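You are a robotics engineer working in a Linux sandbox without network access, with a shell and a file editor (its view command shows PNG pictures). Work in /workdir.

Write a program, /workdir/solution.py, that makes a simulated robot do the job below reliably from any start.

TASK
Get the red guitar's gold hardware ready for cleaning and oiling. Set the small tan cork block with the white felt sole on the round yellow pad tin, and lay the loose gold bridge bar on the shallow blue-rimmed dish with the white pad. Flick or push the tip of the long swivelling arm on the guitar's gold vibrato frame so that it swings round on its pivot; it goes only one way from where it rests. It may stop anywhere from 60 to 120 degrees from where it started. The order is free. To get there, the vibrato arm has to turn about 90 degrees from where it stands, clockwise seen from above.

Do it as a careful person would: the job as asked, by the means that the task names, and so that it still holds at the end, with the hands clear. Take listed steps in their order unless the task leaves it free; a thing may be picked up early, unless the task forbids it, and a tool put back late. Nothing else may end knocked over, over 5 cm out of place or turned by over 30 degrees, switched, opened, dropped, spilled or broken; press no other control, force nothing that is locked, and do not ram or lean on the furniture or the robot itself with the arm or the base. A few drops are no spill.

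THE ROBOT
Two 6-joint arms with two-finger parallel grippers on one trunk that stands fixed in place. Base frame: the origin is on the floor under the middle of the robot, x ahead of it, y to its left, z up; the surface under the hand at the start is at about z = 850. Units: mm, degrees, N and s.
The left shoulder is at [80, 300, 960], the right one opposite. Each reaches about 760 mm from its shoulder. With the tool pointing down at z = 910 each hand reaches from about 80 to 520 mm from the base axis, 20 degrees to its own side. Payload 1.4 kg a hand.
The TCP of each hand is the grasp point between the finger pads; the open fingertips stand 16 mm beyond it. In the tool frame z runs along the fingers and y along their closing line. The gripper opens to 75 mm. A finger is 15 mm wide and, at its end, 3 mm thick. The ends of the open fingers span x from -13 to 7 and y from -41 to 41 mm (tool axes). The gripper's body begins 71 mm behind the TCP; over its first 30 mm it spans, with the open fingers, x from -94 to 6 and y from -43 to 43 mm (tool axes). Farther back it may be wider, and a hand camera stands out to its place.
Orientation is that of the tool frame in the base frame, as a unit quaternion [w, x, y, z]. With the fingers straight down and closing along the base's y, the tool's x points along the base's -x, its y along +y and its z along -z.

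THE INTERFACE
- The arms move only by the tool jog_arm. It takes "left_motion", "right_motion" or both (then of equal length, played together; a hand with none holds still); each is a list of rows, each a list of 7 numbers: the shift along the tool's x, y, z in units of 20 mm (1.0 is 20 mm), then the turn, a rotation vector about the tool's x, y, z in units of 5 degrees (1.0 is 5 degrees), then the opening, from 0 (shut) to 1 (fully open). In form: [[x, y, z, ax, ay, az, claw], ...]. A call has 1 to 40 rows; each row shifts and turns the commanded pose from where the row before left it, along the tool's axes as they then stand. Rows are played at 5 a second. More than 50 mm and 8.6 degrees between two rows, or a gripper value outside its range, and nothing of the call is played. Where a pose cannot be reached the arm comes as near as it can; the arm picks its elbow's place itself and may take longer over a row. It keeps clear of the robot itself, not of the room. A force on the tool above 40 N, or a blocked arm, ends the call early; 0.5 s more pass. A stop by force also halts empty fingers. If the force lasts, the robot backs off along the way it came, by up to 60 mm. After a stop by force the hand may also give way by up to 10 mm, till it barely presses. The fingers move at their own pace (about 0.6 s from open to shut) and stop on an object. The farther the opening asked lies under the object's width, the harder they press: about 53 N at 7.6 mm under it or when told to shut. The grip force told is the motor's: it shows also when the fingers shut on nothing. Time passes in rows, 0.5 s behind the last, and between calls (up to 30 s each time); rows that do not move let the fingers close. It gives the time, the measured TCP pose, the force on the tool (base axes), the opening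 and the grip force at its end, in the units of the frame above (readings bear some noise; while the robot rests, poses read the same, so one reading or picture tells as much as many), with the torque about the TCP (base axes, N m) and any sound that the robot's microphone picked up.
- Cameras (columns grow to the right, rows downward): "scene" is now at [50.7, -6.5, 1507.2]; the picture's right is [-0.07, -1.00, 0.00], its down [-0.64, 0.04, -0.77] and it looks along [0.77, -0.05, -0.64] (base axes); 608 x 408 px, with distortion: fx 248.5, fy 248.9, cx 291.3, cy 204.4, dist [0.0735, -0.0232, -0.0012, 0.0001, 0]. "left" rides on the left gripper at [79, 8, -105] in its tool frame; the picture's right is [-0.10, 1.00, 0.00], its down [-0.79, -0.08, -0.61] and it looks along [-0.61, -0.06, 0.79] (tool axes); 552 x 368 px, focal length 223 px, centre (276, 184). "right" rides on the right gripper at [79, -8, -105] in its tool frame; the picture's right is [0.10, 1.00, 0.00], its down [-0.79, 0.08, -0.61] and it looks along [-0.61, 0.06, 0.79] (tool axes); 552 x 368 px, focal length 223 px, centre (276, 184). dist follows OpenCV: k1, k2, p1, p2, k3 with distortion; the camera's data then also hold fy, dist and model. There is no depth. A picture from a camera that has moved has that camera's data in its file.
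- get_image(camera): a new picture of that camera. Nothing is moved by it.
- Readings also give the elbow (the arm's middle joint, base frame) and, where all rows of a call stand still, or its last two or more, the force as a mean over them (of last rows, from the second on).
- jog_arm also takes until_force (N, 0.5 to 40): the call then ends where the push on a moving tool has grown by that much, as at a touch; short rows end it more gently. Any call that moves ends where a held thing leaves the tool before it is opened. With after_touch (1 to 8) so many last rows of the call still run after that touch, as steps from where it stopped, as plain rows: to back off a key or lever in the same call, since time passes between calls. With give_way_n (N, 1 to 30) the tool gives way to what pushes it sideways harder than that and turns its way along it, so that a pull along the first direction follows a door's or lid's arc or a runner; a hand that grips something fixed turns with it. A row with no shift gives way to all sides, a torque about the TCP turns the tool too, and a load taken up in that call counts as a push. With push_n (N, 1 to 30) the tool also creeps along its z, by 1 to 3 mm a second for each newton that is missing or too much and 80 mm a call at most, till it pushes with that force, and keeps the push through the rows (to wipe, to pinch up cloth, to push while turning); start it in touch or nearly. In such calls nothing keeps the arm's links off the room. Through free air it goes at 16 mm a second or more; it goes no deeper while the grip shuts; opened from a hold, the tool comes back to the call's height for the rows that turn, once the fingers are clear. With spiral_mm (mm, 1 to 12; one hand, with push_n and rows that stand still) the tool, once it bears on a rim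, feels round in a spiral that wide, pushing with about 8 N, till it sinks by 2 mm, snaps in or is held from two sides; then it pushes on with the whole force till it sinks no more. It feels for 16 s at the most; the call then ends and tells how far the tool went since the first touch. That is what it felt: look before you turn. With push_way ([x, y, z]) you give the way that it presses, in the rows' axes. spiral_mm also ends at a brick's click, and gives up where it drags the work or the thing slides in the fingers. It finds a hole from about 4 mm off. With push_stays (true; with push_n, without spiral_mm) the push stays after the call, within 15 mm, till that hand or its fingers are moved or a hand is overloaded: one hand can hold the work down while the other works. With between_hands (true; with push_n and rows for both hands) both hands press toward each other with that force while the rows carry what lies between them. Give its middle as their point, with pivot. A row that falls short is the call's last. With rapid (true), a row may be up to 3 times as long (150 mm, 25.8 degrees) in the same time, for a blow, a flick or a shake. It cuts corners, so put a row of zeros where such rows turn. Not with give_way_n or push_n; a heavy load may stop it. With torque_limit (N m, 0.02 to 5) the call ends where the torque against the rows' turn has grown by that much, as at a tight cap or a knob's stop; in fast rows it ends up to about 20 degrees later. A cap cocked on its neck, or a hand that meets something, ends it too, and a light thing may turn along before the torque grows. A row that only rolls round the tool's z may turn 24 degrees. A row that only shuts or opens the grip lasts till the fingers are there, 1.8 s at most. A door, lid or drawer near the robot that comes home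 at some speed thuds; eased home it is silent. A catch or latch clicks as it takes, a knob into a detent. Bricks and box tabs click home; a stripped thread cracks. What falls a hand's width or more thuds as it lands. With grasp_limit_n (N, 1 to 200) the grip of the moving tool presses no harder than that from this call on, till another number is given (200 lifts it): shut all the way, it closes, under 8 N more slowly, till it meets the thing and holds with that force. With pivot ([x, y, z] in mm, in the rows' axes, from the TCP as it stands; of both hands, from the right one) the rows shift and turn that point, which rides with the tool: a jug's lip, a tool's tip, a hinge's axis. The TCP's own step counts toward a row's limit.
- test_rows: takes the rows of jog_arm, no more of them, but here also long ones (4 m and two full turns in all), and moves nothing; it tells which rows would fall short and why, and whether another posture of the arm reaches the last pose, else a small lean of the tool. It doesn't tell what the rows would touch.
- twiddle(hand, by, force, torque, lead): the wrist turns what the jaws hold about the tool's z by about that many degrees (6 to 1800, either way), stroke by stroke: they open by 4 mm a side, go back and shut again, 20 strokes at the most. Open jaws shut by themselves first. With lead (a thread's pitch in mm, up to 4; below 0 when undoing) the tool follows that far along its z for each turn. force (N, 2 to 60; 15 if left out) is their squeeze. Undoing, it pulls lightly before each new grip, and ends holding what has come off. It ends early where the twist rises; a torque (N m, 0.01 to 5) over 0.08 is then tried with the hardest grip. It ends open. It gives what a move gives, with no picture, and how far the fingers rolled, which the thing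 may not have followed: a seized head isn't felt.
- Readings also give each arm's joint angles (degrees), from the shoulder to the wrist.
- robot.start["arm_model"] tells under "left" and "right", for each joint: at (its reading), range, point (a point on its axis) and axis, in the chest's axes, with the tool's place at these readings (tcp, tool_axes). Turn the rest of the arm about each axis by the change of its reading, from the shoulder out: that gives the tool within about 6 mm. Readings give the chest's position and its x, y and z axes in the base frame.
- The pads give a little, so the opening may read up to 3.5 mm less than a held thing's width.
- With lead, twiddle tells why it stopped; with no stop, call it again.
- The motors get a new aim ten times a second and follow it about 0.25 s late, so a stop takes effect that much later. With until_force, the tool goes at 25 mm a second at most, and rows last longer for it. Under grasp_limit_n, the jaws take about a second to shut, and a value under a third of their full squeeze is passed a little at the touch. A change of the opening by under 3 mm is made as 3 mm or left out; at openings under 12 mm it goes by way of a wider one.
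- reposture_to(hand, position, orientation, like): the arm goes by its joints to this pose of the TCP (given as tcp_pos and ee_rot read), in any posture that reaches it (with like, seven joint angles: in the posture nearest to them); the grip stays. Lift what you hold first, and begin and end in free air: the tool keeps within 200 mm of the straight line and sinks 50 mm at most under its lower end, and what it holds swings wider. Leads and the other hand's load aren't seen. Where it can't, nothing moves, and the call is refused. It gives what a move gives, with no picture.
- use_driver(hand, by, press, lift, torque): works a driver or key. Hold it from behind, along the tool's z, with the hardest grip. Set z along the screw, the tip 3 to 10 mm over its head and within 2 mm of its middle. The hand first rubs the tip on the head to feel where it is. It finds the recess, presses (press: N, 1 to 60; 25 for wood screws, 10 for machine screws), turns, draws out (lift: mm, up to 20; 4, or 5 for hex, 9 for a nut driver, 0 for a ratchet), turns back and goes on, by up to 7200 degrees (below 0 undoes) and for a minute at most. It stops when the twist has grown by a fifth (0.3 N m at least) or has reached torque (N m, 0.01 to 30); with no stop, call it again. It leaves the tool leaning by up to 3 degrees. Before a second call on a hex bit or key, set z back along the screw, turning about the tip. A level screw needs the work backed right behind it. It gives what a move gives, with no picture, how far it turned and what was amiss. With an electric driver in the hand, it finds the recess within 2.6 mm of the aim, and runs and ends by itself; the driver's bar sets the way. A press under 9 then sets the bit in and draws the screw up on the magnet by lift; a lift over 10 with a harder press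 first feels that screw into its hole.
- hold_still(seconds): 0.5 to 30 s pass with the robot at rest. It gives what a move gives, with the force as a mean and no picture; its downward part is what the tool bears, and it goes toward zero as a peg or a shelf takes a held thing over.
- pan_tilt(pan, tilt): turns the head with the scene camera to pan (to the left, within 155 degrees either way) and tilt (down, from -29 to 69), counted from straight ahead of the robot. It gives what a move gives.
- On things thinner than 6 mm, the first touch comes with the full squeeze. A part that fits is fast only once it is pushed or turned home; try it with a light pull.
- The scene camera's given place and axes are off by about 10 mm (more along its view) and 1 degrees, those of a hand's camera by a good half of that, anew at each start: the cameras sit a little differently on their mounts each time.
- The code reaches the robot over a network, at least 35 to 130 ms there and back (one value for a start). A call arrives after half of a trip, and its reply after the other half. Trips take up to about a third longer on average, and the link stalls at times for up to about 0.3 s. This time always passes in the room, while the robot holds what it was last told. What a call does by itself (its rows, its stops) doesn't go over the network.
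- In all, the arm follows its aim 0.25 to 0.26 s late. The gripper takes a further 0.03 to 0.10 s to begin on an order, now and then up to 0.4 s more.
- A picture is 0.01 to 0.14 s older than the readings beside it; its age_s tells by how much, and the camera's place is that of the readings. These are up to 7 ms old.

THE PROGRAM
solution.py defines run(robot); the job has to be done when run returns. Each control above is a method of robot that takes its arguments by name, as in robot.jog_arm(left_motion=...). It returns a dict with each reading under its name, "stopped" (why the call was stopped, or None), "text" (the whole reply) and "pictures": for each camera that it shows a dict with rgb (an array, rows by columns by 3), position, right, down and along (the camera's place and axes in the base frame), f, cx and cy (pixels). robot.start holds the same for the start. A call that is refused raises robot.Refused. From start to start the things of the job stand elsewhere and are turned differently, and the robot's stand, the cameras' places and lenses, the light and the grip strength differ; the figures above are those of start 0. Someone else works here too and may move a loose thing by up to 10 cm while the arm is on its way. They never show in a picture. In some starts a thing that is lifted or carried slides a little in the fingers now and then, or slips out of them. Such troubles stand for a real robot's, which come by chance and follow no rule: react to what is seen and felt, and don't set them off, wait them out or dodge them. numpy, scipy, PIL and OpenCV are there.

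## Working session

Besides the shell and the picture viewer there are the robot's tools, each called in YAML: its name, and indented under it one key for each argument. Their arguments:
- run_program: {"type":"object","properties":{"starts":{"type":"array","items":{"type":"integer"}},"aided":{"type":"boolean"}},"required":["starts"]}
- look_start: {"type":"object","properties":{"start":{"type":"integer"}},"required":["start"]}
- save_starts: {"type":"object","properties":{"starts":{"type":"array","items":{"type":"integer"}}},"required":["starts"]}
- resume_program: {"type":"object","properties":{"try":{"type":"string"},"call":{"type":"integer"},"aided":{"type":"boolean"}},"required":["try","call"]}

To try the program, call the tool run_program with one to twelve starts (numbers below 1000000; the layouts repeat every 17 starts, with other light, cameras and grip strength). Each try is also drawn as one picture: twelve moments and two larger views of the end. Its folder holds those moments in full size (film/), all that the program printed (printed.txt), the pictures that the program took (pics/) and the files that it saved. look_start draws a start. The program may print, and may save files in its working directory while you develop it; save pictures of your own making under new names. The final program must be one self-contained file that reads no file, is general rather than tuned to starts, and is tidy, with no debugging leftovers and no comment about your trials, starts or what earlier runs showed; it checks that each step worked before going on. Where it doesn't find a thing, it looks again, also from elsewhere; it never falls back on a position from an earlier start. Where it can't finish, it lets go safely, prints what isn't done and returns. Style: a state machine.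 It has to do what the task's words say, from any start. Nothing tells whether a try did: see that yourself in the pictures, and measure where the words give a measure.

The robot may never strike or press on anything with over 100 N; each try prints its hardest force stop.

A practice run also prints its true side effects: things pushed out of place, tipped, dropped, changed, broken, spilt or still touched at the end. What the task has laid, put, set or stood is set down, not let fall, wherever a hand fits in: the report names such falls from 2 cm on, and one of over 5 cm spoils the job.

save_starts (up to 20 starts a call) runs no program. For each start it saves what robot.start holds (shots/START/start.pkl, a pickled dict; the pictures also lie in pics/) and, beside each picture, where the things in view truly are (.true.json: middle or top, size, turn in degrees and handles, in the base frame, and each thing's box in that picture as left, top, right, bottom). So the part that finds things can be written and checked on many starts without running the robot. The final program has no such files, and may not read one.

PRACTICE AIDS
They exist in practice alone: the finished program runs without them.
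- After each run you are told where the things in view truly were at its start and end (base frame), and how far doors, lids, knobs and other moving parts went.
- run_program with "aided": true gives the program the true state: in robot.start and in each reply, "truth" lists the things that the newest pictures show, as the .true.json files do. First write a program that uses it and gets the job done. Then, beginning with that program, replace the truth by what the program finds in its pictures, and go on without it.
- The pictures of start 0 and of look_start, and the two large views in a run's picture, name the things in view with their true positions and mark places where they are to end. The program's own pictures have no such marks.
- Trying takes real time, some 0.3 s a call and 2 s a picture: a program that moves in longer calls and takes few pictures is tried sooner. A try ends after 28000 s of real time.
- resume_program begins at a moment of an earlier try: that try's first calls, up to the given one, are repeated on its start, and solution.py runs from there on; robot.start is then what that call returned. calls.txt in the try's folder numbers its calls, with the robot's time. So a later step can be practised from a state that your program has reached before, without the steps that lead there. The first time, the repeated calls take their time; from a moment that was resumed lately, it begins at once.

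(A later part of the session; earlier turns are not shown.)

View /workdir/tmp/s7.png

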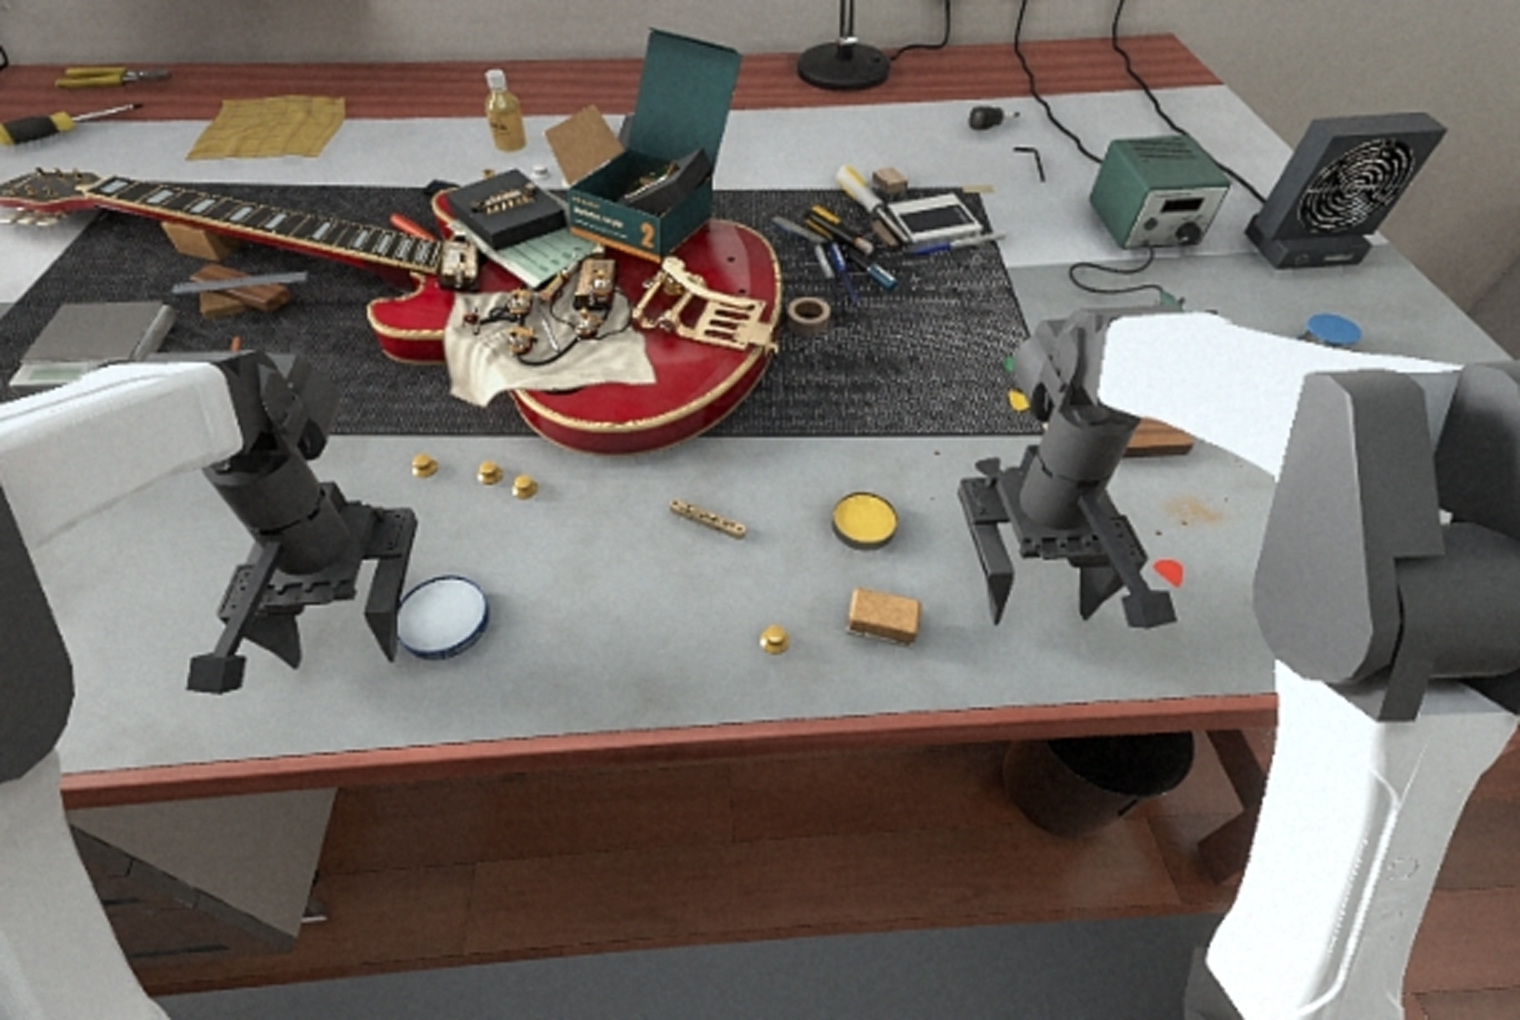

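View /workdir/tmp/s7z.png

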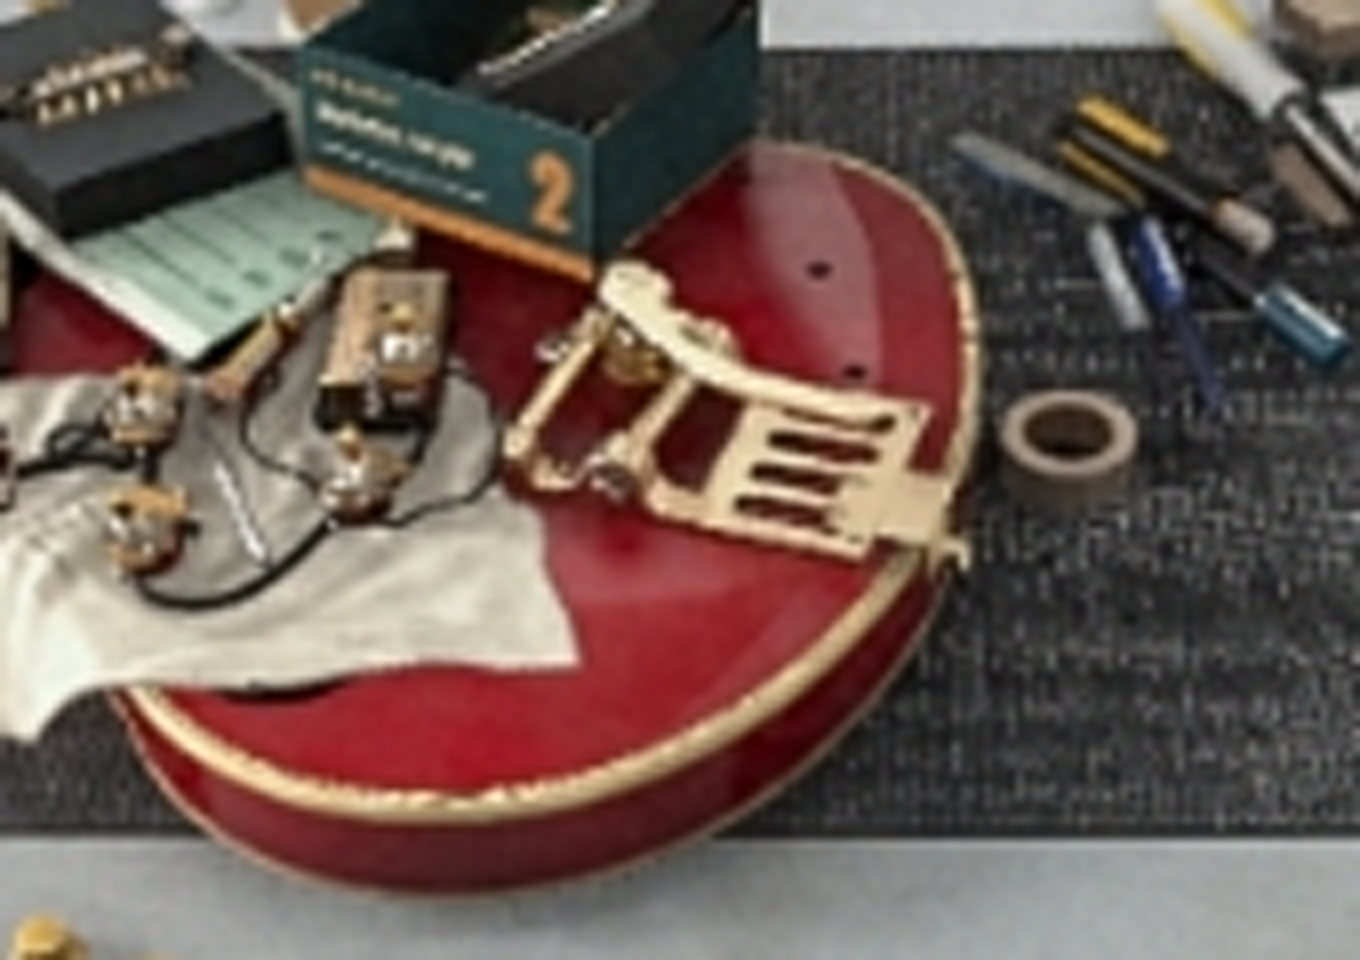

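```bash
cd /workdir; cat > tmp/kin.py <<'EOF'
import pickle,numpy as np
from scipy.spatial.transform import Rotation as Rot
np.set_printoptions(precision=2,suppress=True,linewidth=160)
def load(s): return pickle.load(open(f'/workdir/shots/{s}/start.pkl','rb'))
class Kin:
    def __init__(s,m,chest):
        idx=[0,1,3,4,5,6]
        s.at=np.array(m['at'])[idx]; s.rng=np.array(m['range'])[idx]
        s.pt=np.array(m['point'])[idx]+chest; s.ax=np.array(m['axis'])[idx]; s.ax/=np.linalg.norm(s.ax,axis=1)[:,None]
        s.tcp=np.array(m['tcp'])+chest; s.R=np.array(m['tool_axes']).T
    def fk(s,q,joints=False):
        R=np.eye(3);t=np.zeros(3);J=[]
        for p,a,d in zip(s.pt,s.ax,np.radians(np.array(q)-s.at)):
            J.append((R@p+t,R@a))
            r=Rot.from_rotvec(a*d).as_matrix()
            t=t+R@(p-r@p);R=R@r
        return (R@s.tcp+t,R@s.R,J) if joints else (R@s.tcp+t,R@s.R)
if __name__=='__main__':
    for st in (0,5,4):
        d=load(st)
        for h in('left','right'):
            k=Kin(d['arm_model'][h],np.array(d['chest position']))
            p,R,J=k.fk([0,90,180,0,90,0],True)
            print(st,h,k.at,p,R.ravel()); print([j[0] for j in J])
            p,R,J=k.fk([0,27,93,60,90,0],True); print(p)
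EOF
python3 tmp/kin.py
python3 -c "
import pickle,numpy as np,cv2
ims=[]
for s in range(1,17):
    d=pickle.load(open(f'/workdir/shots/{s}/start.pkl','rb'))
    ims.append(cv2.resize(d['pictures']['scene']['rgb'][:,:,::-1],(456,306),interpolation=cv2.INTER_AREA))
cv2.imwrite('tmp/all.png',np.vstack([np.hstack(ims[i:i+4]) for i in range(0,16,4)]))
"
```

```text
0 left [-0.23 26.66 93.26 59.89 90.29 -0.31] [-141.29  300.02  943.93] [-0. -0. -1. -0.  1. -0.  1. -0. -0.]
[array([ 60.1, 300. , 919.1]), array([ 80.1 , 300.02, 960.  ]), array([344.05, 299.96, 960.03]), array([ 99.07, 299.94, 899.93]), array([ 25.04, 299.97, 860.38]), array([-10.23, 299.95, 899.9 ])]
[398.11 300.07 884.4 ]
0 right [-0.28 26.79 93.28 59.86 89.64  0.47] [-141.16 -299.95  944.06] [ 0.  0. -1. -0.  1.  0.  1. -0.  0.]
[array([  60.1, -300. ,  919.1]), array([  80.1, -300. ,  960. ]), array([ 344.14, -299.92,  960.01]), array([  99.09, -299.93,  900.06]), array([  25.15, -299.94,  860.55]), array([ -10.21, -299.95,  900.09])]
[ 398.15 -299.96  884.41]
5 left [-0.26 26.73 92.88 61.36 90.39 -0.28] [-141.44  300.06  944.06] [-0.  0. -1.  0.  1.  0.  1.  0. -0.]
[array([ 59.9, 300. , 919.1]), array([ 79.9 , 300.01, 960.  ]), array([343.89, 299.97, 960.04]), array([ 98.84, 299.98, 900.03]), array([ 24.9 , 300.01, 860.57]), array([-10.48, 300.05, 900.08])]
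[397.91 300.04 884.4 ]
5 right [-39.96  27.78  91.49  60.12  90.73 -39.73] [-141.32 -299.98  943.95] [-0.  0. -1. -0.  1.  0.  1.  0. -0.]
[array([  59.9, -300. ,  919.1]), array([  79.85, -299.98,  960.  ]), array([ 343.93, -299.99,  959.91]), array([  98.9 , -299.97,  899.96]), array([  24.98, -300.04,  860.5 ]), array([ -10.41, -299.98,  899.96])]
[ 397.99 -299.99  884.44]
4 left [ 0.27 26.4  91.62 62.19 89.56 -0.3 ] [-141.36  299.93  944.12] [-0. -0. -1. -0.  1.  0.  1.  0. -0.]
[array([ 59.9, 299.9, 919.2]), array([ 79.9 , 299.89, 960.1 ]), array([343.94, 299.85, 960.1 ]), array([ 99.01, 299.89, 900.1 ]), array([ 24.95, 299.88, 860.53]), array([-10.29, 299.86, 900.1 ])]
[397.87 299.93 884.48]
4 right [-0.28 26.81 93.25 59.69 89.6  -0.3 ] [-141.42 -300.07  944.13] [ 0.  0. -1. -0.  1.  0.  1.  0. -0.]
[array([  59.9, -300.1,  919.2]), array([  79.9, -300.1,  960.1]), array([ 343.89, -300.12,  960.06]), array([  98.89, -300.13,  900.07]), array([  24.92, -300.14,  860.59]), array([ -10.41, -300.08,  900.05])]
[ 397.9  -300.08  884.44]
```

View /workdir/tmp/all.png

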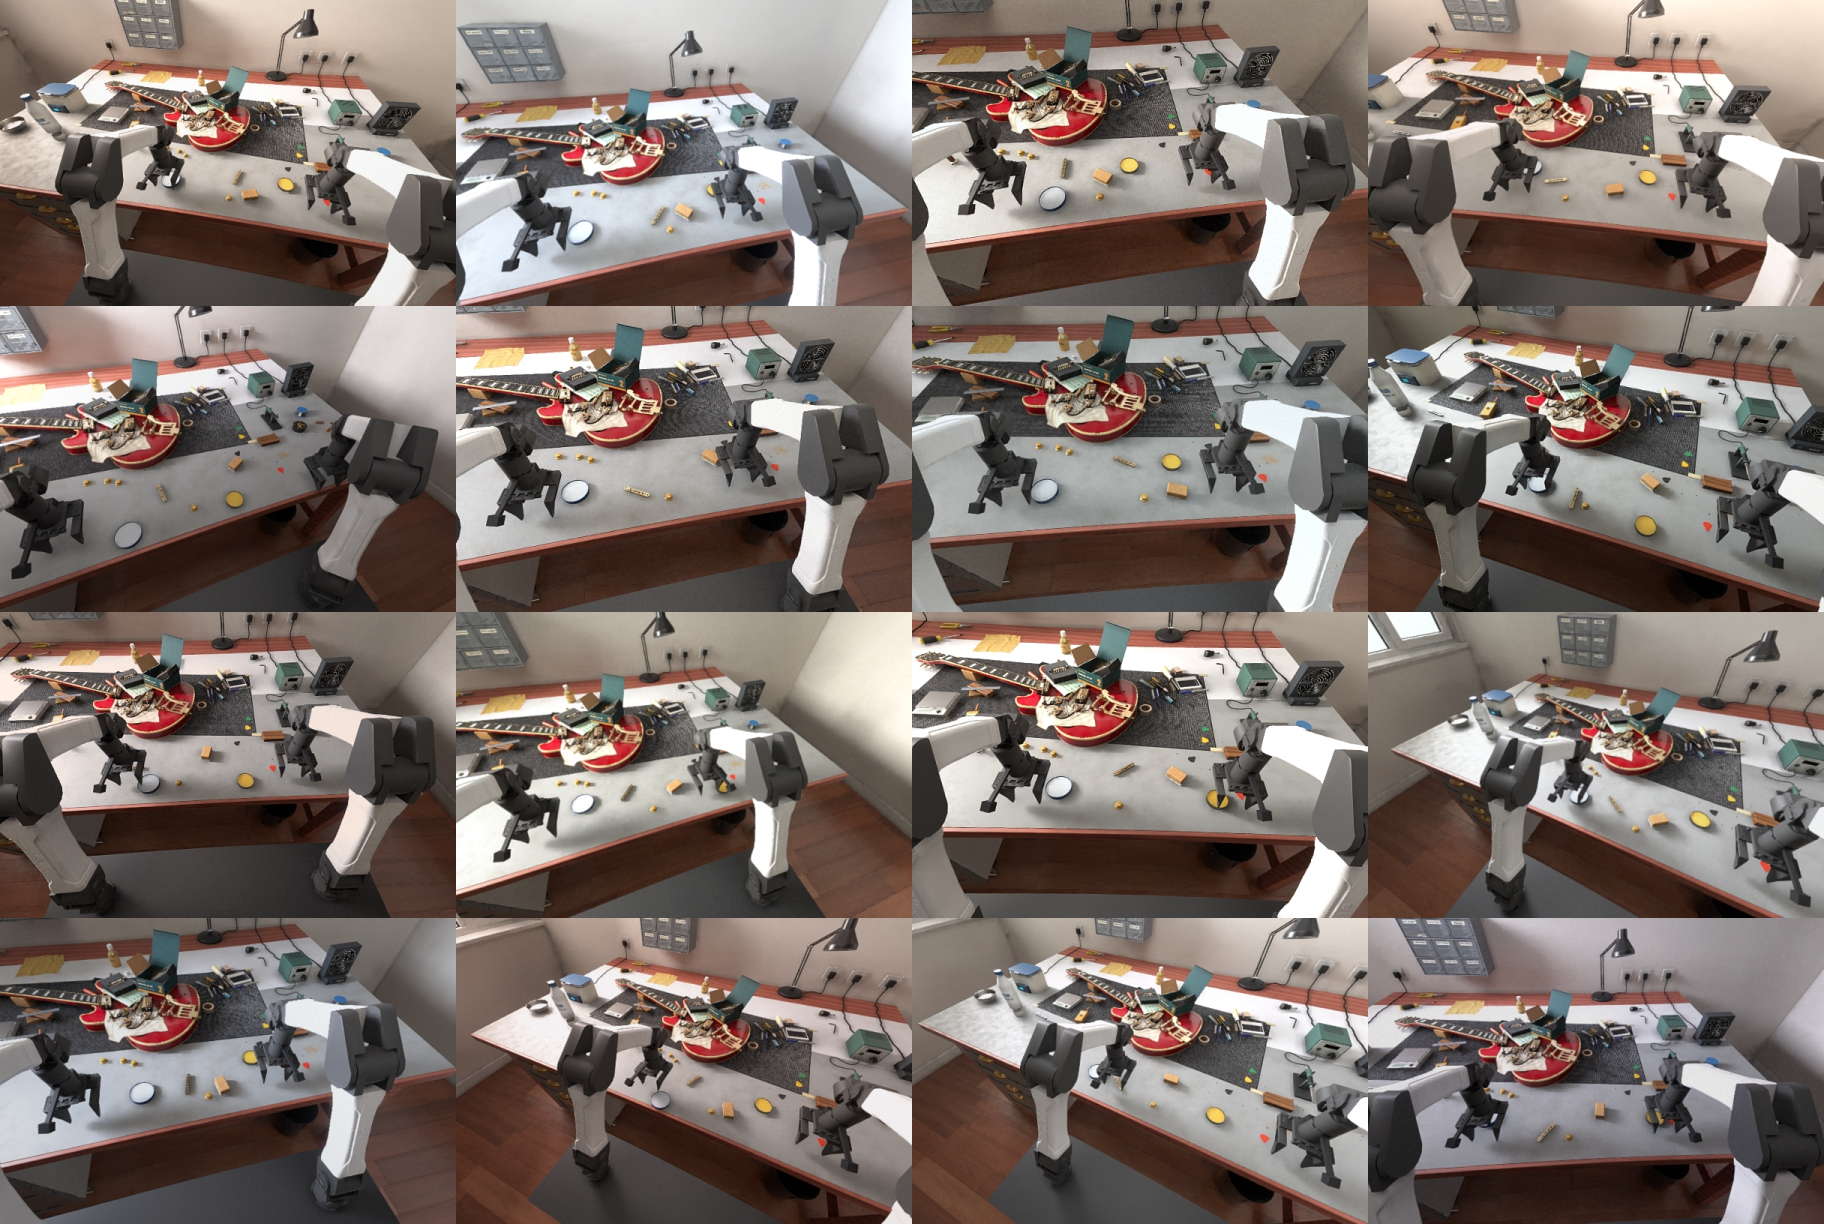

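```bash
cd /workdir; cat > tmp/lib0.py <<'EOF'
import pickle, numpy as np
from scipy.spatial.transform import Rotation as Rot
np.set_printoptions(precision=1,suppress=True,linewidth=160)
def quat2R(q): return Rot.from_quat([q[1],q[2],q[3],q[0]]).as_matrix()
DOWN=np.diag([-1.,1,-1])
def Rz(a): return Rot.from_euler('z',a,degrees=True).as_matrix()
def Ry(a): return Rot.from_euler('y',a,degrees=True).as_matrix()
def Rx(a): return Rot.from_euler('x',a,degrees=True).as_matrix()
def ori(yaw,pitch=90,roll=0): return Rz(yaw)@Ry(pitch-90)@DOWN@Rz(roll)
LOG=[]
class Arm:
    def __init__(s,robot,h):
        s.r=robot;s.h=h;s.last=robot.start
        s.p=np.array(robot.start[h+'_tcp_pos'],float);s.R=quat2R(robot.start[h+'_ee_rot']);s.g=1.0
    def rows(s,p,R,g=None,step=40,astep=8):
        g=s.g if g is None else g
        p=np.array(p,float)
        rv=Rot.from_matrix(s.R.T@R).as_rotvec()
        n=int(max(1,np.ceil(np.linalg.norm(p-s.p)/step),np.ceil(np.degrees(np.linalg.norm(rv))/astep)))
        rows=[];Rc=s.R
        for i in range(n):
            rows.append(list(Rc.T@(p-s.p)/n/20)+list(np.degrees(rv)/n/5)+[g])
            Rc=Rc@Rot.from_rotvec(rv/n).as_matrix()
        return [[float(x) for x in r] for r in rows]
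    def move(s,p,R=None,g=None,step=40,astep=8,**k):
        R=s.R if R is None else R
        rows=s.rows(p,R,g,step,astep)
        for i in range(0,len(rows),40):
            o=s.r.jog_arm(**{s.h+'_motion':rows[i:i+40]},**k)
        s.p=np.array(p,float);s.R=R;s.g=s.g if g is None else g;s.last=o
        s.rep(o);return o
    def rep(s,o):
        m=np.array(o[s.h+'_tcp_pos']);Rm=quat2R(o[s.h+'_ee_rot'])
        print(s.h[0],'t',o['time_s'],'cmd',s.p,'err',m-s.p,'rot',np.degrees(Rot.from_matrix(Rm@s.R.T).as_rotvec()),'F',o[s.h+'_force'],'q',o[s.h+'_joint angles'],'w',o[s.h+'_gripper_width'],o['stopped'] or '')
def snap(robot,cam,tag=''):
    o=robot.get_image(camera=cam); o=dict(o);o['tag']=tag;o['cam']=cam; LOG.append(o); return o
def dump(): pickle.dump(LOG,open('log.pkl','wb'))
EOF
cat tmp/lib0.py > solution.py; cat >> solution.py <<'EOF'
def run(robot):
    L=Arm(robot,'left');R=Arm(robot,'right')
    o=R.move(R.p); print(o['text']); print(list(o.keys()), list(o['pictures'].keys()))
    R.move(R.p);R.move(R.p)
    R.move([400,-300,1000],ori(0));L.move([400,300,1000],ori(0))
    R.move(R.p);R.move(R.p)
    o=snap(robot,'right');print(o['text']);print(list(o.keys()))
    snap(robot,'left')
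    o=robot.pan_tilt(pan=0,tilt=45);print(o['text'],list(o['pictures'].keys()))
    snap(robot,'scene')
    R.move([500,-150,1000],ori(20));snap(robot,'right')
    R.move([600,-120,1050],ori(20,60));snap(robot,'right')
    R.move([690,-80,1030],ori(20,40));snap(robot,'right')
    R.move([680,-80,1050],ori(20,30,90));snap(robot,'right');snap(robot,'scene')
    R.move([710,-60,1020],ori(20,20,90));snap(robot,'right');snap(robot,'scene')
    R.move([680,-80,1080],ori(20,30,0))
    R.move([680,-80,1050],ori(20,30,-90));snap(robot,'right');snap(robot,'scene')
    R.move([710,-60,1020],ori(20,20,-90));snap(robot,'right');snap(robot,'scene')
    print(robot.test_rows(right_motion=R.rows([800,-40,1020],ori(20,20,-90)))['text'])
    dump()
EOF
```

```text
(no output)
```

run_program:
  starts: [7]
  aided: true

```text
start 7: the program ran to its end; ended at 22 s after 31 calls; force stops 0; side effects: none; picture: runs/002_start7/film.png
truly, at the start (base frame, mm): felt polishing block middle [410.0, -169.0, 864.0], turned -109.0 degrees; oil pad tin middle [526.0, -173.0, 856.0], turned 56.0 degrees; gold guitar bridge middle [541.0, -16.0, 857.0], turned -121.0 degrees; alcohol pad dish middle [443.0, 230.0, 856.0], turned -61.0 degrees; vibrato arm middle [813.0, -21.0, 942.0], turned to 0.0 degrees (shut 0.0, open 130.0); guitar pick middle [448.0, -450.0, 851.0], turned -90.0 degrees; guitar pick middle [596.0, -321.0, 851.0], turned 40.0 degrees; gold control knob middle [400.0, -70.0, 857.0], turned -90.0 degrees; gold control knob middle [598.0, 172.0, 857.0], turned -90.0 degrees; gold control knob middle [635.0, 280.0, 857.0], turned -90.0 degrees; gold control knob middle [620.0, 210.0, 857.0], turned -90.0 degrees; soldering block middle [620.0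, -485.0, 859.0], turned -90.0 degrees; guitar pick middle [692.0, -379.0, 853.0], turned 110.0 degrees; tone link middle [747.0, 148.0, 905.0]; neck tone pot middle [762.0, 177.0, 914.0], turned -118.0 degrees; gauss meter middle [774.0, 515.0, 863.0], turned -78.0 degrees
truly, at the end (base frame, mm): felt polishing block middle [410.0, -169.0, 864.0], turned -109.0 degrees; oil pad tin middle [526.0, -173.0, 856.0], turned 56.0 degrees; gold guitar bridge middle [541.0, -16.0, 857.0], turned -121.0 degrees; alcohol pad dish middle [443.0, 230.0, 856.0], turned -61.0 degrees; vibrato arm middle [813.0, -21.0, 942.0], turned to 0.0 degrees (shut 0.0, open 130.0); guitar pick middle [596.0, -321.0, 851.0], turned 40.0 degrees; masking tape middle [853.0, -159.0, 861.0], turned -90.0 degrees; gold control knob middle [598.0, 172.0, 857.0], turned -90.0 degrees; gold control knob middle [635.0, 280.0, 857.0], turned -90.0 degrees; gold control knob middle [620.0, 210.0, 857.0], turned -90.0 degrees; vibrato rocker middle [836.0, -2.0, 925.0], turned to -0.0 degrees (shut -2.0, open 12.0); guitar pick middle [448.0, -450.0, 851.0], turned -90.0 degrees; teal marker middle [946.0, -255.0, 860.0], turned 29.0 degrees; blue pen middle [944.0, -219.0, 857.0], turned -175.0 degrees; white pen middle [944.0, -199.0, 856.0], turned -173.0 degrees; gold control knob middle [400.0, -70.0, 857.0], turned -90.0 degrees
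truly, parts that move: vibrato arm turns from 0 (shut) to 130 (open) degrees: 0 at the start, 0 to 0 on the way, 0 at the end; neck tone pot shaft turns from 0 (shut) to 300 (open) degrees: 95 at the start, 95 to 95 on the way, 95 at the end; vibrato rocker turns from -2 (shut) to 12 (open) degrees: -0 at the start, -0 to -0 on the way, -0 at the end
4] w 75.0 
l t 4.5 cmd [ 400.  300. 1000.] err [ 0.3 -0.8  0.2] rot [ 0.3 -0.3 -0.3] F [-6.7, -0.3, -3.0] q [0.3, 25.7, 0.0, 68.2, 85.8, 90.3, -0.1] w 75.0 
r t 5.3 cmd [ 400. -300. 1000.] err [-2.2 -2.5  1.1] rot [ 0.1 -0.2 -0.1] F [-4.0, -0.2, -2.3] q [-0.4, 25.2, 0.0, 68.9, 85.7, 89.9, -0.3] w 75.0 
r t 6.0 cmd [ 400. -300. 1000.] err [-2.2 -2.5  1.1] rot [ 0.1 -0.2 -0.1] F [-3.8, 0.1, -1.9] q [-0.4, 25.2, 0.0, 68.9, 85.7, 89.9, -0.3] w 75.0 
taken
['stopped', 'text', 'taken', 'truth', 'pictures', 'tag', 'cam']
time_s: 7.2
left_tcp_pos: [400.4, 299.3, 1000.4]
left_ee_rot: [0.003, 0.003, 1.0, 0.003]
left_force: [-3.2, -0.4, -2.6]
left_ft_torque: [-0.02, -0.04, 0.02]
left_gripper_width: 75.0
left_grip_force: 0.0
left_joint angles: [0.3, 25.7, 0.0, 68.2, 85.7, 90.3, -0.1]
left_elbow: [195.1, 299.0, 1198.0]
right_tcp_pos: [397.8, -302.5, 1001.2]
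right_ee_rot: [0.002, 0.001, 1.0, 0.001]
right_force: [-3.6, 0.1, -2.5]
right_ft_torque: [-0.01, 0.01, 0.0]
right_gripper_width: 75.0
right_grip_force: 0.1
right_joint angles: [-0.4, 25.2, 0.0, 68.9, 85.7, 89.9, -0.3]
right_elbow: [192.0, -300.9, 1199.0]
chest position: [0.0, 0.0, 959.9]
chest axes: [[1.0, 0.0, 0.0], [0.0, 1.0, 0.0], [0.0, 0.0, 1.0]]
head pan, tilt: [0.0, 45.0] []
r t 8.2 cmd [ 500. -150. 1000.] err [ -77.7 -121.    -0.8] rot [  0.6  -2.  -15.9] F [-5.4, 0.1, -3.9] q [4.5, 29.9, 0.0, 62.0, 86.0, 89.9, 0.4] w 75.0 
r t 9.6 cmd [ 600. -120. 1050.] err [ -79.5 -145.7   -9.1] rot [ -0.1   1.4 -16. ] F [2.8, 1.0, -0.1] q [4.2, 28.6, 0.0, 56.4, 66.3, 90.0, 0.3] w 75.0 
r t 10.8 cmd [ 690.  -80. 1030.] err [ -71.7 -175.3    6.6] rot [  0.1  -1.  -16.1] F [-7.6, -2.4, -2.6] q [4.7, 29.8, 0.0, 66.3, 33.0, 90.6, 0.4] w 75.0 
r t 13.8 cmd [ 680.  -80. 1050.] err [ -69.6 -169.9   -7.5] rot [ -0.    0.6 -15.6] F [5.8, -1.0, 1.6] q [-0.7, 17.6, 0.0, 96.8, 6.3, 85.4, 87.4] w 75.0 
r t 14.8 cmd [ 710.  -60. 1020.] err [ -65.8 -179.8    5.4] rot [ -0.1  -1.  -16.1] F [-0.9, 0.0, 4.1] q [0.8, 24.0, 0.0, 102.5, -17.5, 87.1, 88.6] w 75.0 
r t 17.9 cmd [ 680.  -80. 1080.] err [ -69.2 -171.6   -9. ] rot [  0.5   0.5 -16.2] F [-4.4, -0.7, -4.8] q [5.2, 21.4, 0.0, 76.8, 22.1, 90.9, 1.2] w 75.0 
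r t 20.8 cmd [ 680.  -80. 1050.] err [ -69.8 -173.1   -6.4] rot [  0.2   0.4 -16.3] F [7.9, 0.6, 1.6] q [11.3, 17.8, 0.0, 96.5, 6.3, 96.5, -85.9] w 75.0 
r t 22.0 cmd [ 710.  -60. 1020.] err [ -66.8 -182.4    5.4] rot [  0.6  -0.9 -16.2] F [3.2, -0.8, 2.1] q [12.1, 24.6, 0.0, 101.5, -16.8, 97.8, -86.8] w 75.0 
every row is in reach
```

```bash
cd /workdir; ls runs/002_start7 runs/002_start7/pics | head -70; cat runs/002_start7/calls.txt | cut -c1-250 | head -20; grep -v "^left_\|^right_\|^chest" runs/002_start7/printed.txt | head -20 | cut -c1-600
```

```text
runs/002_start7:
calls.txt
film
film.png
log.pkl
pics
printed.txt
solution.py

runs/002_start7/pics:
000_left.json
000_left.png
000_right.json
000_right.png
000_scene.json
000_scene.png
009_right.json
009_right.png
010_left.json
010_left.png
012_scene.json
012_scene.png
014_right.json
014_right.png
016_right.json
016_right.png
018_right.json
018_right.png
021_right.json
021_right.png
022_scene.json
022_scene.png
024_right.json
024_right.png
025_scene.json
025_scene.png
029_right.json
029_right.png
030_scene.json
030_scene.png
032_right.json
032_right.png
033_scene.json
033_scene.png
1 0.8 s jog_arm
2 1.5 s jog_arm
3 2.2 s jog_arm
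4 3.4 s jog_arm
5 4.5 s jog_arm
6 5.3 s jog_arm
7 6.0 s jog_arm
8 6.1 s get_image
9 6.1 s get_image
10 7.2 s pan_tilt
11 7.3 s get_image
12 8.2 s jog_arm
13 8.3 s get_image
14 9.6 s jog_arm
15 9.7 s get_image
16 10.8 s jog_arm
17 10.8 s get_image
18 13.8 s jog_arm
19 13.8 s get_image
20 13.9 s get_image
r t 0.8 cmd [ 398.2 -302.4  884. ] err [ 0.1 -0.3  0. ] rot [0. 0. 0.] F [1.2, -0.3, 0.0] q [-0.3, 26.8, 0.0, 93.3, 59.6, 90.2, -0.3] w 75.0 
time_s: 0.8
right joints allow a turn about the tool's z of: [120.0, -120.0]
head pan, tilt: [-4.4, 50.3]
['stopped', 'text', 'time_s', 'left_tcp_pos', 'left_ee_rot', 'left_force', 'left_mean force', 'left_ft_torque', 'left_gripper_width', 'left_grip_force', 'left_joint angles', 'left_elbow', 'right_tcp_pos', 'right_ee_rot', 'right_force', 'right_mean force', 'right_ft_torque', 'right_gripper_width', 'right_grip_force', 'right_joint angles', 'right_elbow', "right joints allow a turn about the tool's z of", 'chest position', 'chest axes', 'head pan, tilt', 'truth', 'pictures'] []
r t 1.5 cmd [ 398.2 -302.4  884. ] err [ 0.1 -0.3  0. ] rot [0. 0. 0.] F [-0.5, -1.0, -0.3] q [-0.3, 26.8, 0.0, 93.3, 59.6, 90.2, -0.3] w 75.0 
r t 2.2 cmd [ 398.2 -302.4  884. ] err [ 0.1 -0.3  0. ] rot [0. 0. 0.] F [0.3, -0.1, -1.0] q [-0.3, 26.8, 0.0, 93.3, 59.6, 90.2, -0.3] w 75.0 
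r t 3.4 cmd [ 400. -300. 1000.] err [-2.6 -3.2  0.6] rot [ 0.1 -0.1 -0.1] F [-6.8, 0.4, -2.8] q [-0.5, 25.2, 0.0, 69.0, 85.7, 89.9, -0.4] w 75.0 
l t 4.5 cmd [ 400.  300. 1000.] err [ 0.3 -0.8  0.2] rot [ 0.3 -0.3 -0.3] F [-6.7, -0.3, -3.0] q [0.3, 25.7, 0.0, 68.2, 85.8, 90.3, -0.1] w 75.0 
r t 5.3 cmd [ 400. -300. 1000.] err [-2.2 -2.5  1.1] rot [ 0.1 -0.2 -0.1] F [-4.0, -0.2, -2.3] q [-0.4, 25.2, 0.0, 68.9, 85.7, 89.9, -0.3] w 75.0 
r t 6.0 cmd [ 400. -300. 1000.] err [-2.2 -2.5  1.1] rot [ 0.1 -0.2 -0.1] F [-3.8, 0.1, -1.9] q [-0.4, 25.2, 0.0, 68.9, 85.7, 89.9, -0.3] w 75.0 
taken
['stopped', 'text', 'taken', 'truth', 'pictures', 'tag', 'cam']
time_s: 7.2
head pan, tilt: [0.0, 45.0] []
r t 8.2 cmd [ 500. -150. 1000.] err [ -77.7 -121.    -0.8] rot [  0.6  -2.  -15.9] F [-5.4, 0.1, -3.9] q [4.5, 29.9, 0.0, 62.0, 86.0, 89.9, 0.4] w 75.0 
r t 9.6 cmd [ 600. -120. 1050.] err [ -79.5 -145.7   -9.1] rot [ -0.1   1.4 -16. ] F [2.8, 1.0, -0.1] q [4.2, 28.6, 0.0, 56.4, 66.3, 90.0, 0.3] w 75.0 
r t 10.8 cmd [ 690.  -80. 1030.] err [ -71.7 -175.3    6.6] rot [  0.1  -1.  -16.1] F [-7.6, -2.4, -2.6] q [4.7, 29.8, 0.0, 66.3, 33.0, 90.6, 0.4] w 75.0 
r t 13.8 cmd [ 680.  -80. 1050.] err [ -69.6 -169.9   -7.5] rot [ -0.    0.6 -15.6] F [5.8, -1.0, 1.6] q [-0.7, 17.6, 0.0, 96.8, 6.3, 85.4, 87.4] w 75.0 
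r t 14.8 cmd [ 710.  -60. 1020.] err [ -65.8 -179.8    5.4] rot [ -0.1  -1.  -16.1] F [-0.9, 0.0, 4.1] q [0.8, 24.0, 0.0, 102.5, -17.5, 87.1, 88.6] w 75.0 
```

```bash
cd /workdir; cat tmp/lib0.py > solution.py; cat >> solution.py <<'EOF'
def brief(o): print('   |', ' ; '.join(l for l in o['text'].split('\n') if not l.startswith(('left_','right_','chest','head','time_s'))), [k for k in o if not k.startswith(('left_','right_','chest','head','time_s'))])
def run(robot):
    L=Arm(robot,'left');R=Arm(robot,'right')
    brief(R.move([400,-300,1000],ori(0)));L.move([400,300,1000],ori(0))
    o=snap(robot,'right')
    snap(robot,'left')
    o=robot.pan_tilt(pan=0,tilt=45)
    snap(robot,'scene')
    print(R.rows([500,-150,1000],ori(20)))
    brief(robot.test_rows(right_motion=R.rows([500,-150,1000],ori(20))))
    brief(R.move([500,-150,1000],ori(20)));snap(robot,'right')
    brief(R.move([400,-300,1000],ori(0)))
    brief(R.move([500,-150,1000],ori(20)))
    dump()
EOF
```

```text
(no output)
```

run_program:
  starts: [7]
  aided: true

```text
start 7: the program ran to its end; ended at 8 s after 11 calls; force stops 0; side effects: none; picture: runs/003_start7/film.png
truly, at the start (base frame, mm): felt polishing block middle [410.0, -169.0, 864.0], turned -109.0 degrees; oil pad tin middle [526.0, -173.0, 856.0], turned 56.0 degrees; gold guitar bridge middle [541.0, -16.0, 857.0], turned -121.0 degrees; alcohol pad dish middle [443.0, 230.0, 856.0], turned -61.0 degrees; vibrato arm middle [813.0, -21.0, 942.0], turned to 0.0 degrees (shut 0.0, open 130.0); guitar pick middle [448.0, -450.0, 851.0], turned -90.0 degrees; guitar pick middle [596.0, -321.0, 851.0], turned 40.0 degrees; gold control knob middle [400.0, -70.0, 857.0], turned -90.0 degrees; gold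 control knob middle [598.0, 172.0, 857.0], turned -90.0 degrees; gold control knob middle [635.0, 280.0, 857.0], turned -90.0 degrees; gold control knob middle [620.0, 210.0, 857.0], turned -90.0 degrees; soldering block middle [620.0, -485.0, 859.0], turned -90.0 degrees; guitar pick middle [692.0, -379.0, 853.0], turned 110.0 degrees; tone link middle [747.0, 148.0, 905.0]; neck tone pot middle [762.0, 177.0, 914.0], turned -118.0 degrees; gauss meter middle [774.0, 515.0, 863.0], turned -78.0 degrees
truly, at the end (base frame, mm): felt polishing block middle [410.0, -169.0, 864.0], turned -109.0 degrees; oil pad tin middle [526.0, -173.0, 856.0], turned 56.0 degrees; gold guitar bridge middle [541.0, -16.0, 857.0], turned -121.0 degrees; alcohol pad dish middle [443.0, 230.0, 856.0], turned -61.0 degrees; vibrato arm middle [813.0, -21.0, 942.0], turned to 0.0 degrees (shut 0.0, open 130.0); guitar pick middle [596.0, -321.0, 851.0], turned 40.0 degrees; guitar pick middle [448.0, -450.0, 851.0], turned -90.0 degrees; gold control knob middle [400.0, -70.0, 857.0], turned -90.0 degrees; gold control knob middle [598.0, 172.0, 857.0], turned -90.0 degrees; gold control knob middle [635.0, 280.0, 857.0], turned -90.0 degrees; gold control knob middle [620.0, 210.0, 857.0], turned -90.0 degrees; soldering block middle [620.0, -485.0, 859.0], turned -90.0 degrees; neck tone pot shaft middle [752.0, 183.0, 932.0], turned to 95.0 degrees (shut 0.0, open 300.0); tone link middle [747.0, 148.0, 905.0]; neck tone pot middle [762.0, 177.0, 914.0], turned -118.0 degrees; neck link middle [790.0, 182.0, 908.0]
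truly, parts that move: vibrato arm turns from 0 (shut) to 130 (open) degrees: 0 at the start, 0 to 0 on the way, 0 at the end; neck tone pot shaft turns from 0 (shut) to 300 (open) degrees: 95 at the start, 95 to 95 on the way, 95 at the end
r t 1.1 cmd [ 400. -300. 1000.] err [-0.1 -3.2  1.6] rot [-0.1 -0.2 -0.1] F [-7.6, 0.1, -3.7] q [-0.4, 25.8, 0.0, 67.8, 86.2, 90.1, -0.3] w 75.0 
   | right joints allow a turn about the tool's z of: [120.0, -120.0] ['stopped', 'text', "right joints allow a turn about the tool's z of", 'truth', 'pictures']
l t 2.3 cmd [ 400.  300. 1000.] err [-2.8 -0.8 -3. ] rot [ 0.2  0.1 -0.3] F [-6.1, -1.7, -3.6] q [0.2, 25.2, 0.0, 69.9, 85.1, 90.2, -0.1] w 75.0 
[[-1.0, 1.5, 0.0, 0.0, 0.0, -0.8, 1.0], [-1.1021987608760122, 1.426589601645611, 0.0, 0.0, 0.0, -0.8, 1.0], [-1.1990277201816686, 1.3462290021522905, 0.0, 0.0, 0.0, -0.8, 1.0], [-1.290015136960445, 1.2593097102829494, 0.0, 0.0, 0.0, -0.8, 1.0], [-1.3747177296638182, 1.1662551880904795, 0.0, 0.0, 0.0, -0.8, 1.0]]
   | right hand would fall short: row 1, 2, 3, 4, 5 (row 1: joint 4 at its end (1 is at the shoulder); short by 11.0 mm and 1.0 degrees; no clear posture reaches the last pose from here; it does with the tool turned by [5.0, -14.0, 0.0] degrees about the base axes) ['stopped', 'text', 'right hand would fall short', 'truth', 'pictures']
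r t 4.5 cmd [ 500. -150. 1000.] err [ -72.4 -122.6   -3.6] rot [  0.4  -2.2 -16. ] F [-1.5, -0.1, -0.3] q [4.3, 31.1, 0.0, 60.7, 85.9, 90.1, 0.3] w 75.0 
   | right hand out of reach, approached as far as the arm can: row 2 (row 2: joint 4 at its end (1 is at the shoulder); short by 38.0 mm and 4.0 degrees) ; right joints allow a turn about the tool's z of: [120.0, -120.0] ['stopped', 'text', 'right hand out of reach, approached as far as the arm can', "right joints allow a turn about the tool's z of", 'truth', 'pictures']
r t 6.3 cmd [ 400. -300. 1000.] err [-117.4  -88.5   -2.2] rot [ -0.1   0.2 -16.2] F [6.0, -1.1, 2.8] q [-20.8, 2.7, 0.0, 97.8, 79.7, 90.1, -4.6] w 75.0 
   | right joints allow a turn about the tool's z of: [130.0, -120.0] ['stopped', 'text', "right joints allow a turn about the tool's z of", 'truth', 'pictures']
r t 7.8 cmd [ 500. -150. 1000.] err [ -72.4 -123.5   -1.3] rot [  0.7  -2.6 -16.6] F [-9.3, -0.6, -5.3] q [4.0, 30.8, 0.0, 60.6, 86.0, 90.0, 0.6] w 75.0 
   | right joints allow a turn about the tool's z of: [0.0, 0.0] ['stopped', 'text', "right joints allow a turn about the tool's z of", 'truth', 'pictures']
```

```bash
cd /workdir; cat >> tmp/lib0.py <<'EOF'
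def ik(h,p,R):
    base=np.array([60,300 if h=='left' else -300,960.])
    W=np.array(p)-R@np.array([43.7,0,166.6])-base
    a=np.arctan2(W[1],W[0]); Rl=Rz(-np.degrees(a))@R
    z=Rl[:,2]; side=np.arcsin(z[1]); pitch=np.arctan2(-z[2],z[0])
    x0=np.array([-np.sin(pitch),0,-np.cos(pitch)])
    roll=np.arctan2(Rl[:,0]@np.cross(z,x0),Rl[:,0]@x0)
    r=np.hypot(W[0],W[1])-20-74*np.cos(pitch); hh=W[2]+74*np.sin(pitch)
    d=np.hypot(r,hh); c=(d*d-264**2-252.3**2)/(2*264*252.3)
    if abs(c)>1: return None
    e=np.arccos(c); up=np.arctan2(hh,r)+np.arctan2(252.3*np.sin(e),264+252.3*np.cos(e))
    q2=90-np.degrees(up); q3=np.degrees(e)+13.76; q4=np.degrees(pitch)-(q2-90)-q3
    return np.array([np.degrees(a),q2,q3,q4,90+np.degrees(side),np.degrees(roll)])
def ok(h,p,R,m=0):
    q=ik(h,p,R)
    return q is not None and q[2]>22+m and abs(q[3])<84-m and abs(q[4]-90)<84-m and abs(q[5])<114-m
def brief(o): print('   |', ' ; '.join(l for l in o['text'].split('\n') if not l.startswith(('left_','right_','chest','head','time_s','right joints allow','left joints allow'))))
def path_ok(arm,p,R,n=12):
    rv=Rot.from_matrix(arm.R.T@R).as_rotvec()
    return all(ok(arm.h,arm.p+(np.array(p)-arm.p)*t,arm.R@Rot.from_rotvec(rv*t).as_matrix()) for t in np.linspace(0,1,n)[1:])
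def snap2(robot,arm,cam=None,tag=''):
    o=snap(robot,cam or arm.h,tag); o['read']={k:v for k,v in arm.last.items() if k not in('pictures','truth')}; o['cmd']=(arm.p.copy(),arm.R.copy()); return o
def go(arm,p,R,g=None,**k):
    if not path_ok(arm,p,R): print('SKIP',p); return False
    o=arm.move(p,R,g,**k)
    if 'reach' in o['text'] or o['stopped']: brief(o)
    return True
EOF
cat tmp/lib0.py > solution.py; cat >> solution.py <<'EOF'
def run(robot):
    L=Arm(robot,'left');R=Arm(robot,'right')
    rng=np.random.default_rng(1)
    go(R,[380,-300,990],ori(0,80));go(L,[380,300,990],ori(0,80))
    robot.pan_tilt(pan=0,tilt=45); snap(robot,'scene')
    for A,sg in((R,-1),(L,1)):
        n=0
        while n<22:
            p=np.array([rng.uniform(380,560),sg*rng.uniform(-20,330),rng.uniform(930,1020)])
            yaw=np.degrees(np.arctan2(p[1]-300*sg,p[0]-60))
            Rr=Rz(yaw)@Ry(-rng.uniform(0,35))@Rx(rng.uniform(-10,10))@DOWN@Rz(rng.uniform(-100,100))
            if not path_ok(A,p,Rr): continue
            go(A,p,Rr);A.move(A.p);snap2(robot,A);n+=1
        for p,Rr in [([450,sg*200,1020],ori(-sg*15,60)),([600,sg*100,1050],ori(-sg*20,45)),([690,sg*50,1030],ori(-sg*20,30)),([680,sg*50,1050],ori(-sg*20,30,90)),([730,sg*40,1010],ori(-sg*20,20,90)),([680,sg*50,1080],ori(-sg*20,30,0)),([680,sg*50,1050],ori(-sg*20,30,-90)),([730,sg*40,1010],ori(-sg*20,20,-90))]:
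            if go(A,p,Rr): A.move(A.p);snap2(robot,A,tag='vib');snap2(robot,A,'scene',tag='vib')
        go(A,[600,sg*150,1080],ori(-sg*15,40));go(A,[380,sg*300,990],ori(0,80))
    dump()
EOF
python3 - <<'EOF'
import sys; sys.path.insert(0,'/workdir/tmp')
from lib0 import *
print(ik('right',[398.2,-302.4,884],ori(0)),ik('right',[644.2,-239.8,1025.4],ori(3.9,21,90)))
EOF
```

```text
[-0.4 27.  93.1 60.  90.  -0.4] [  0.8  23.9 100.6 -13.5  92.9  88.9]
```

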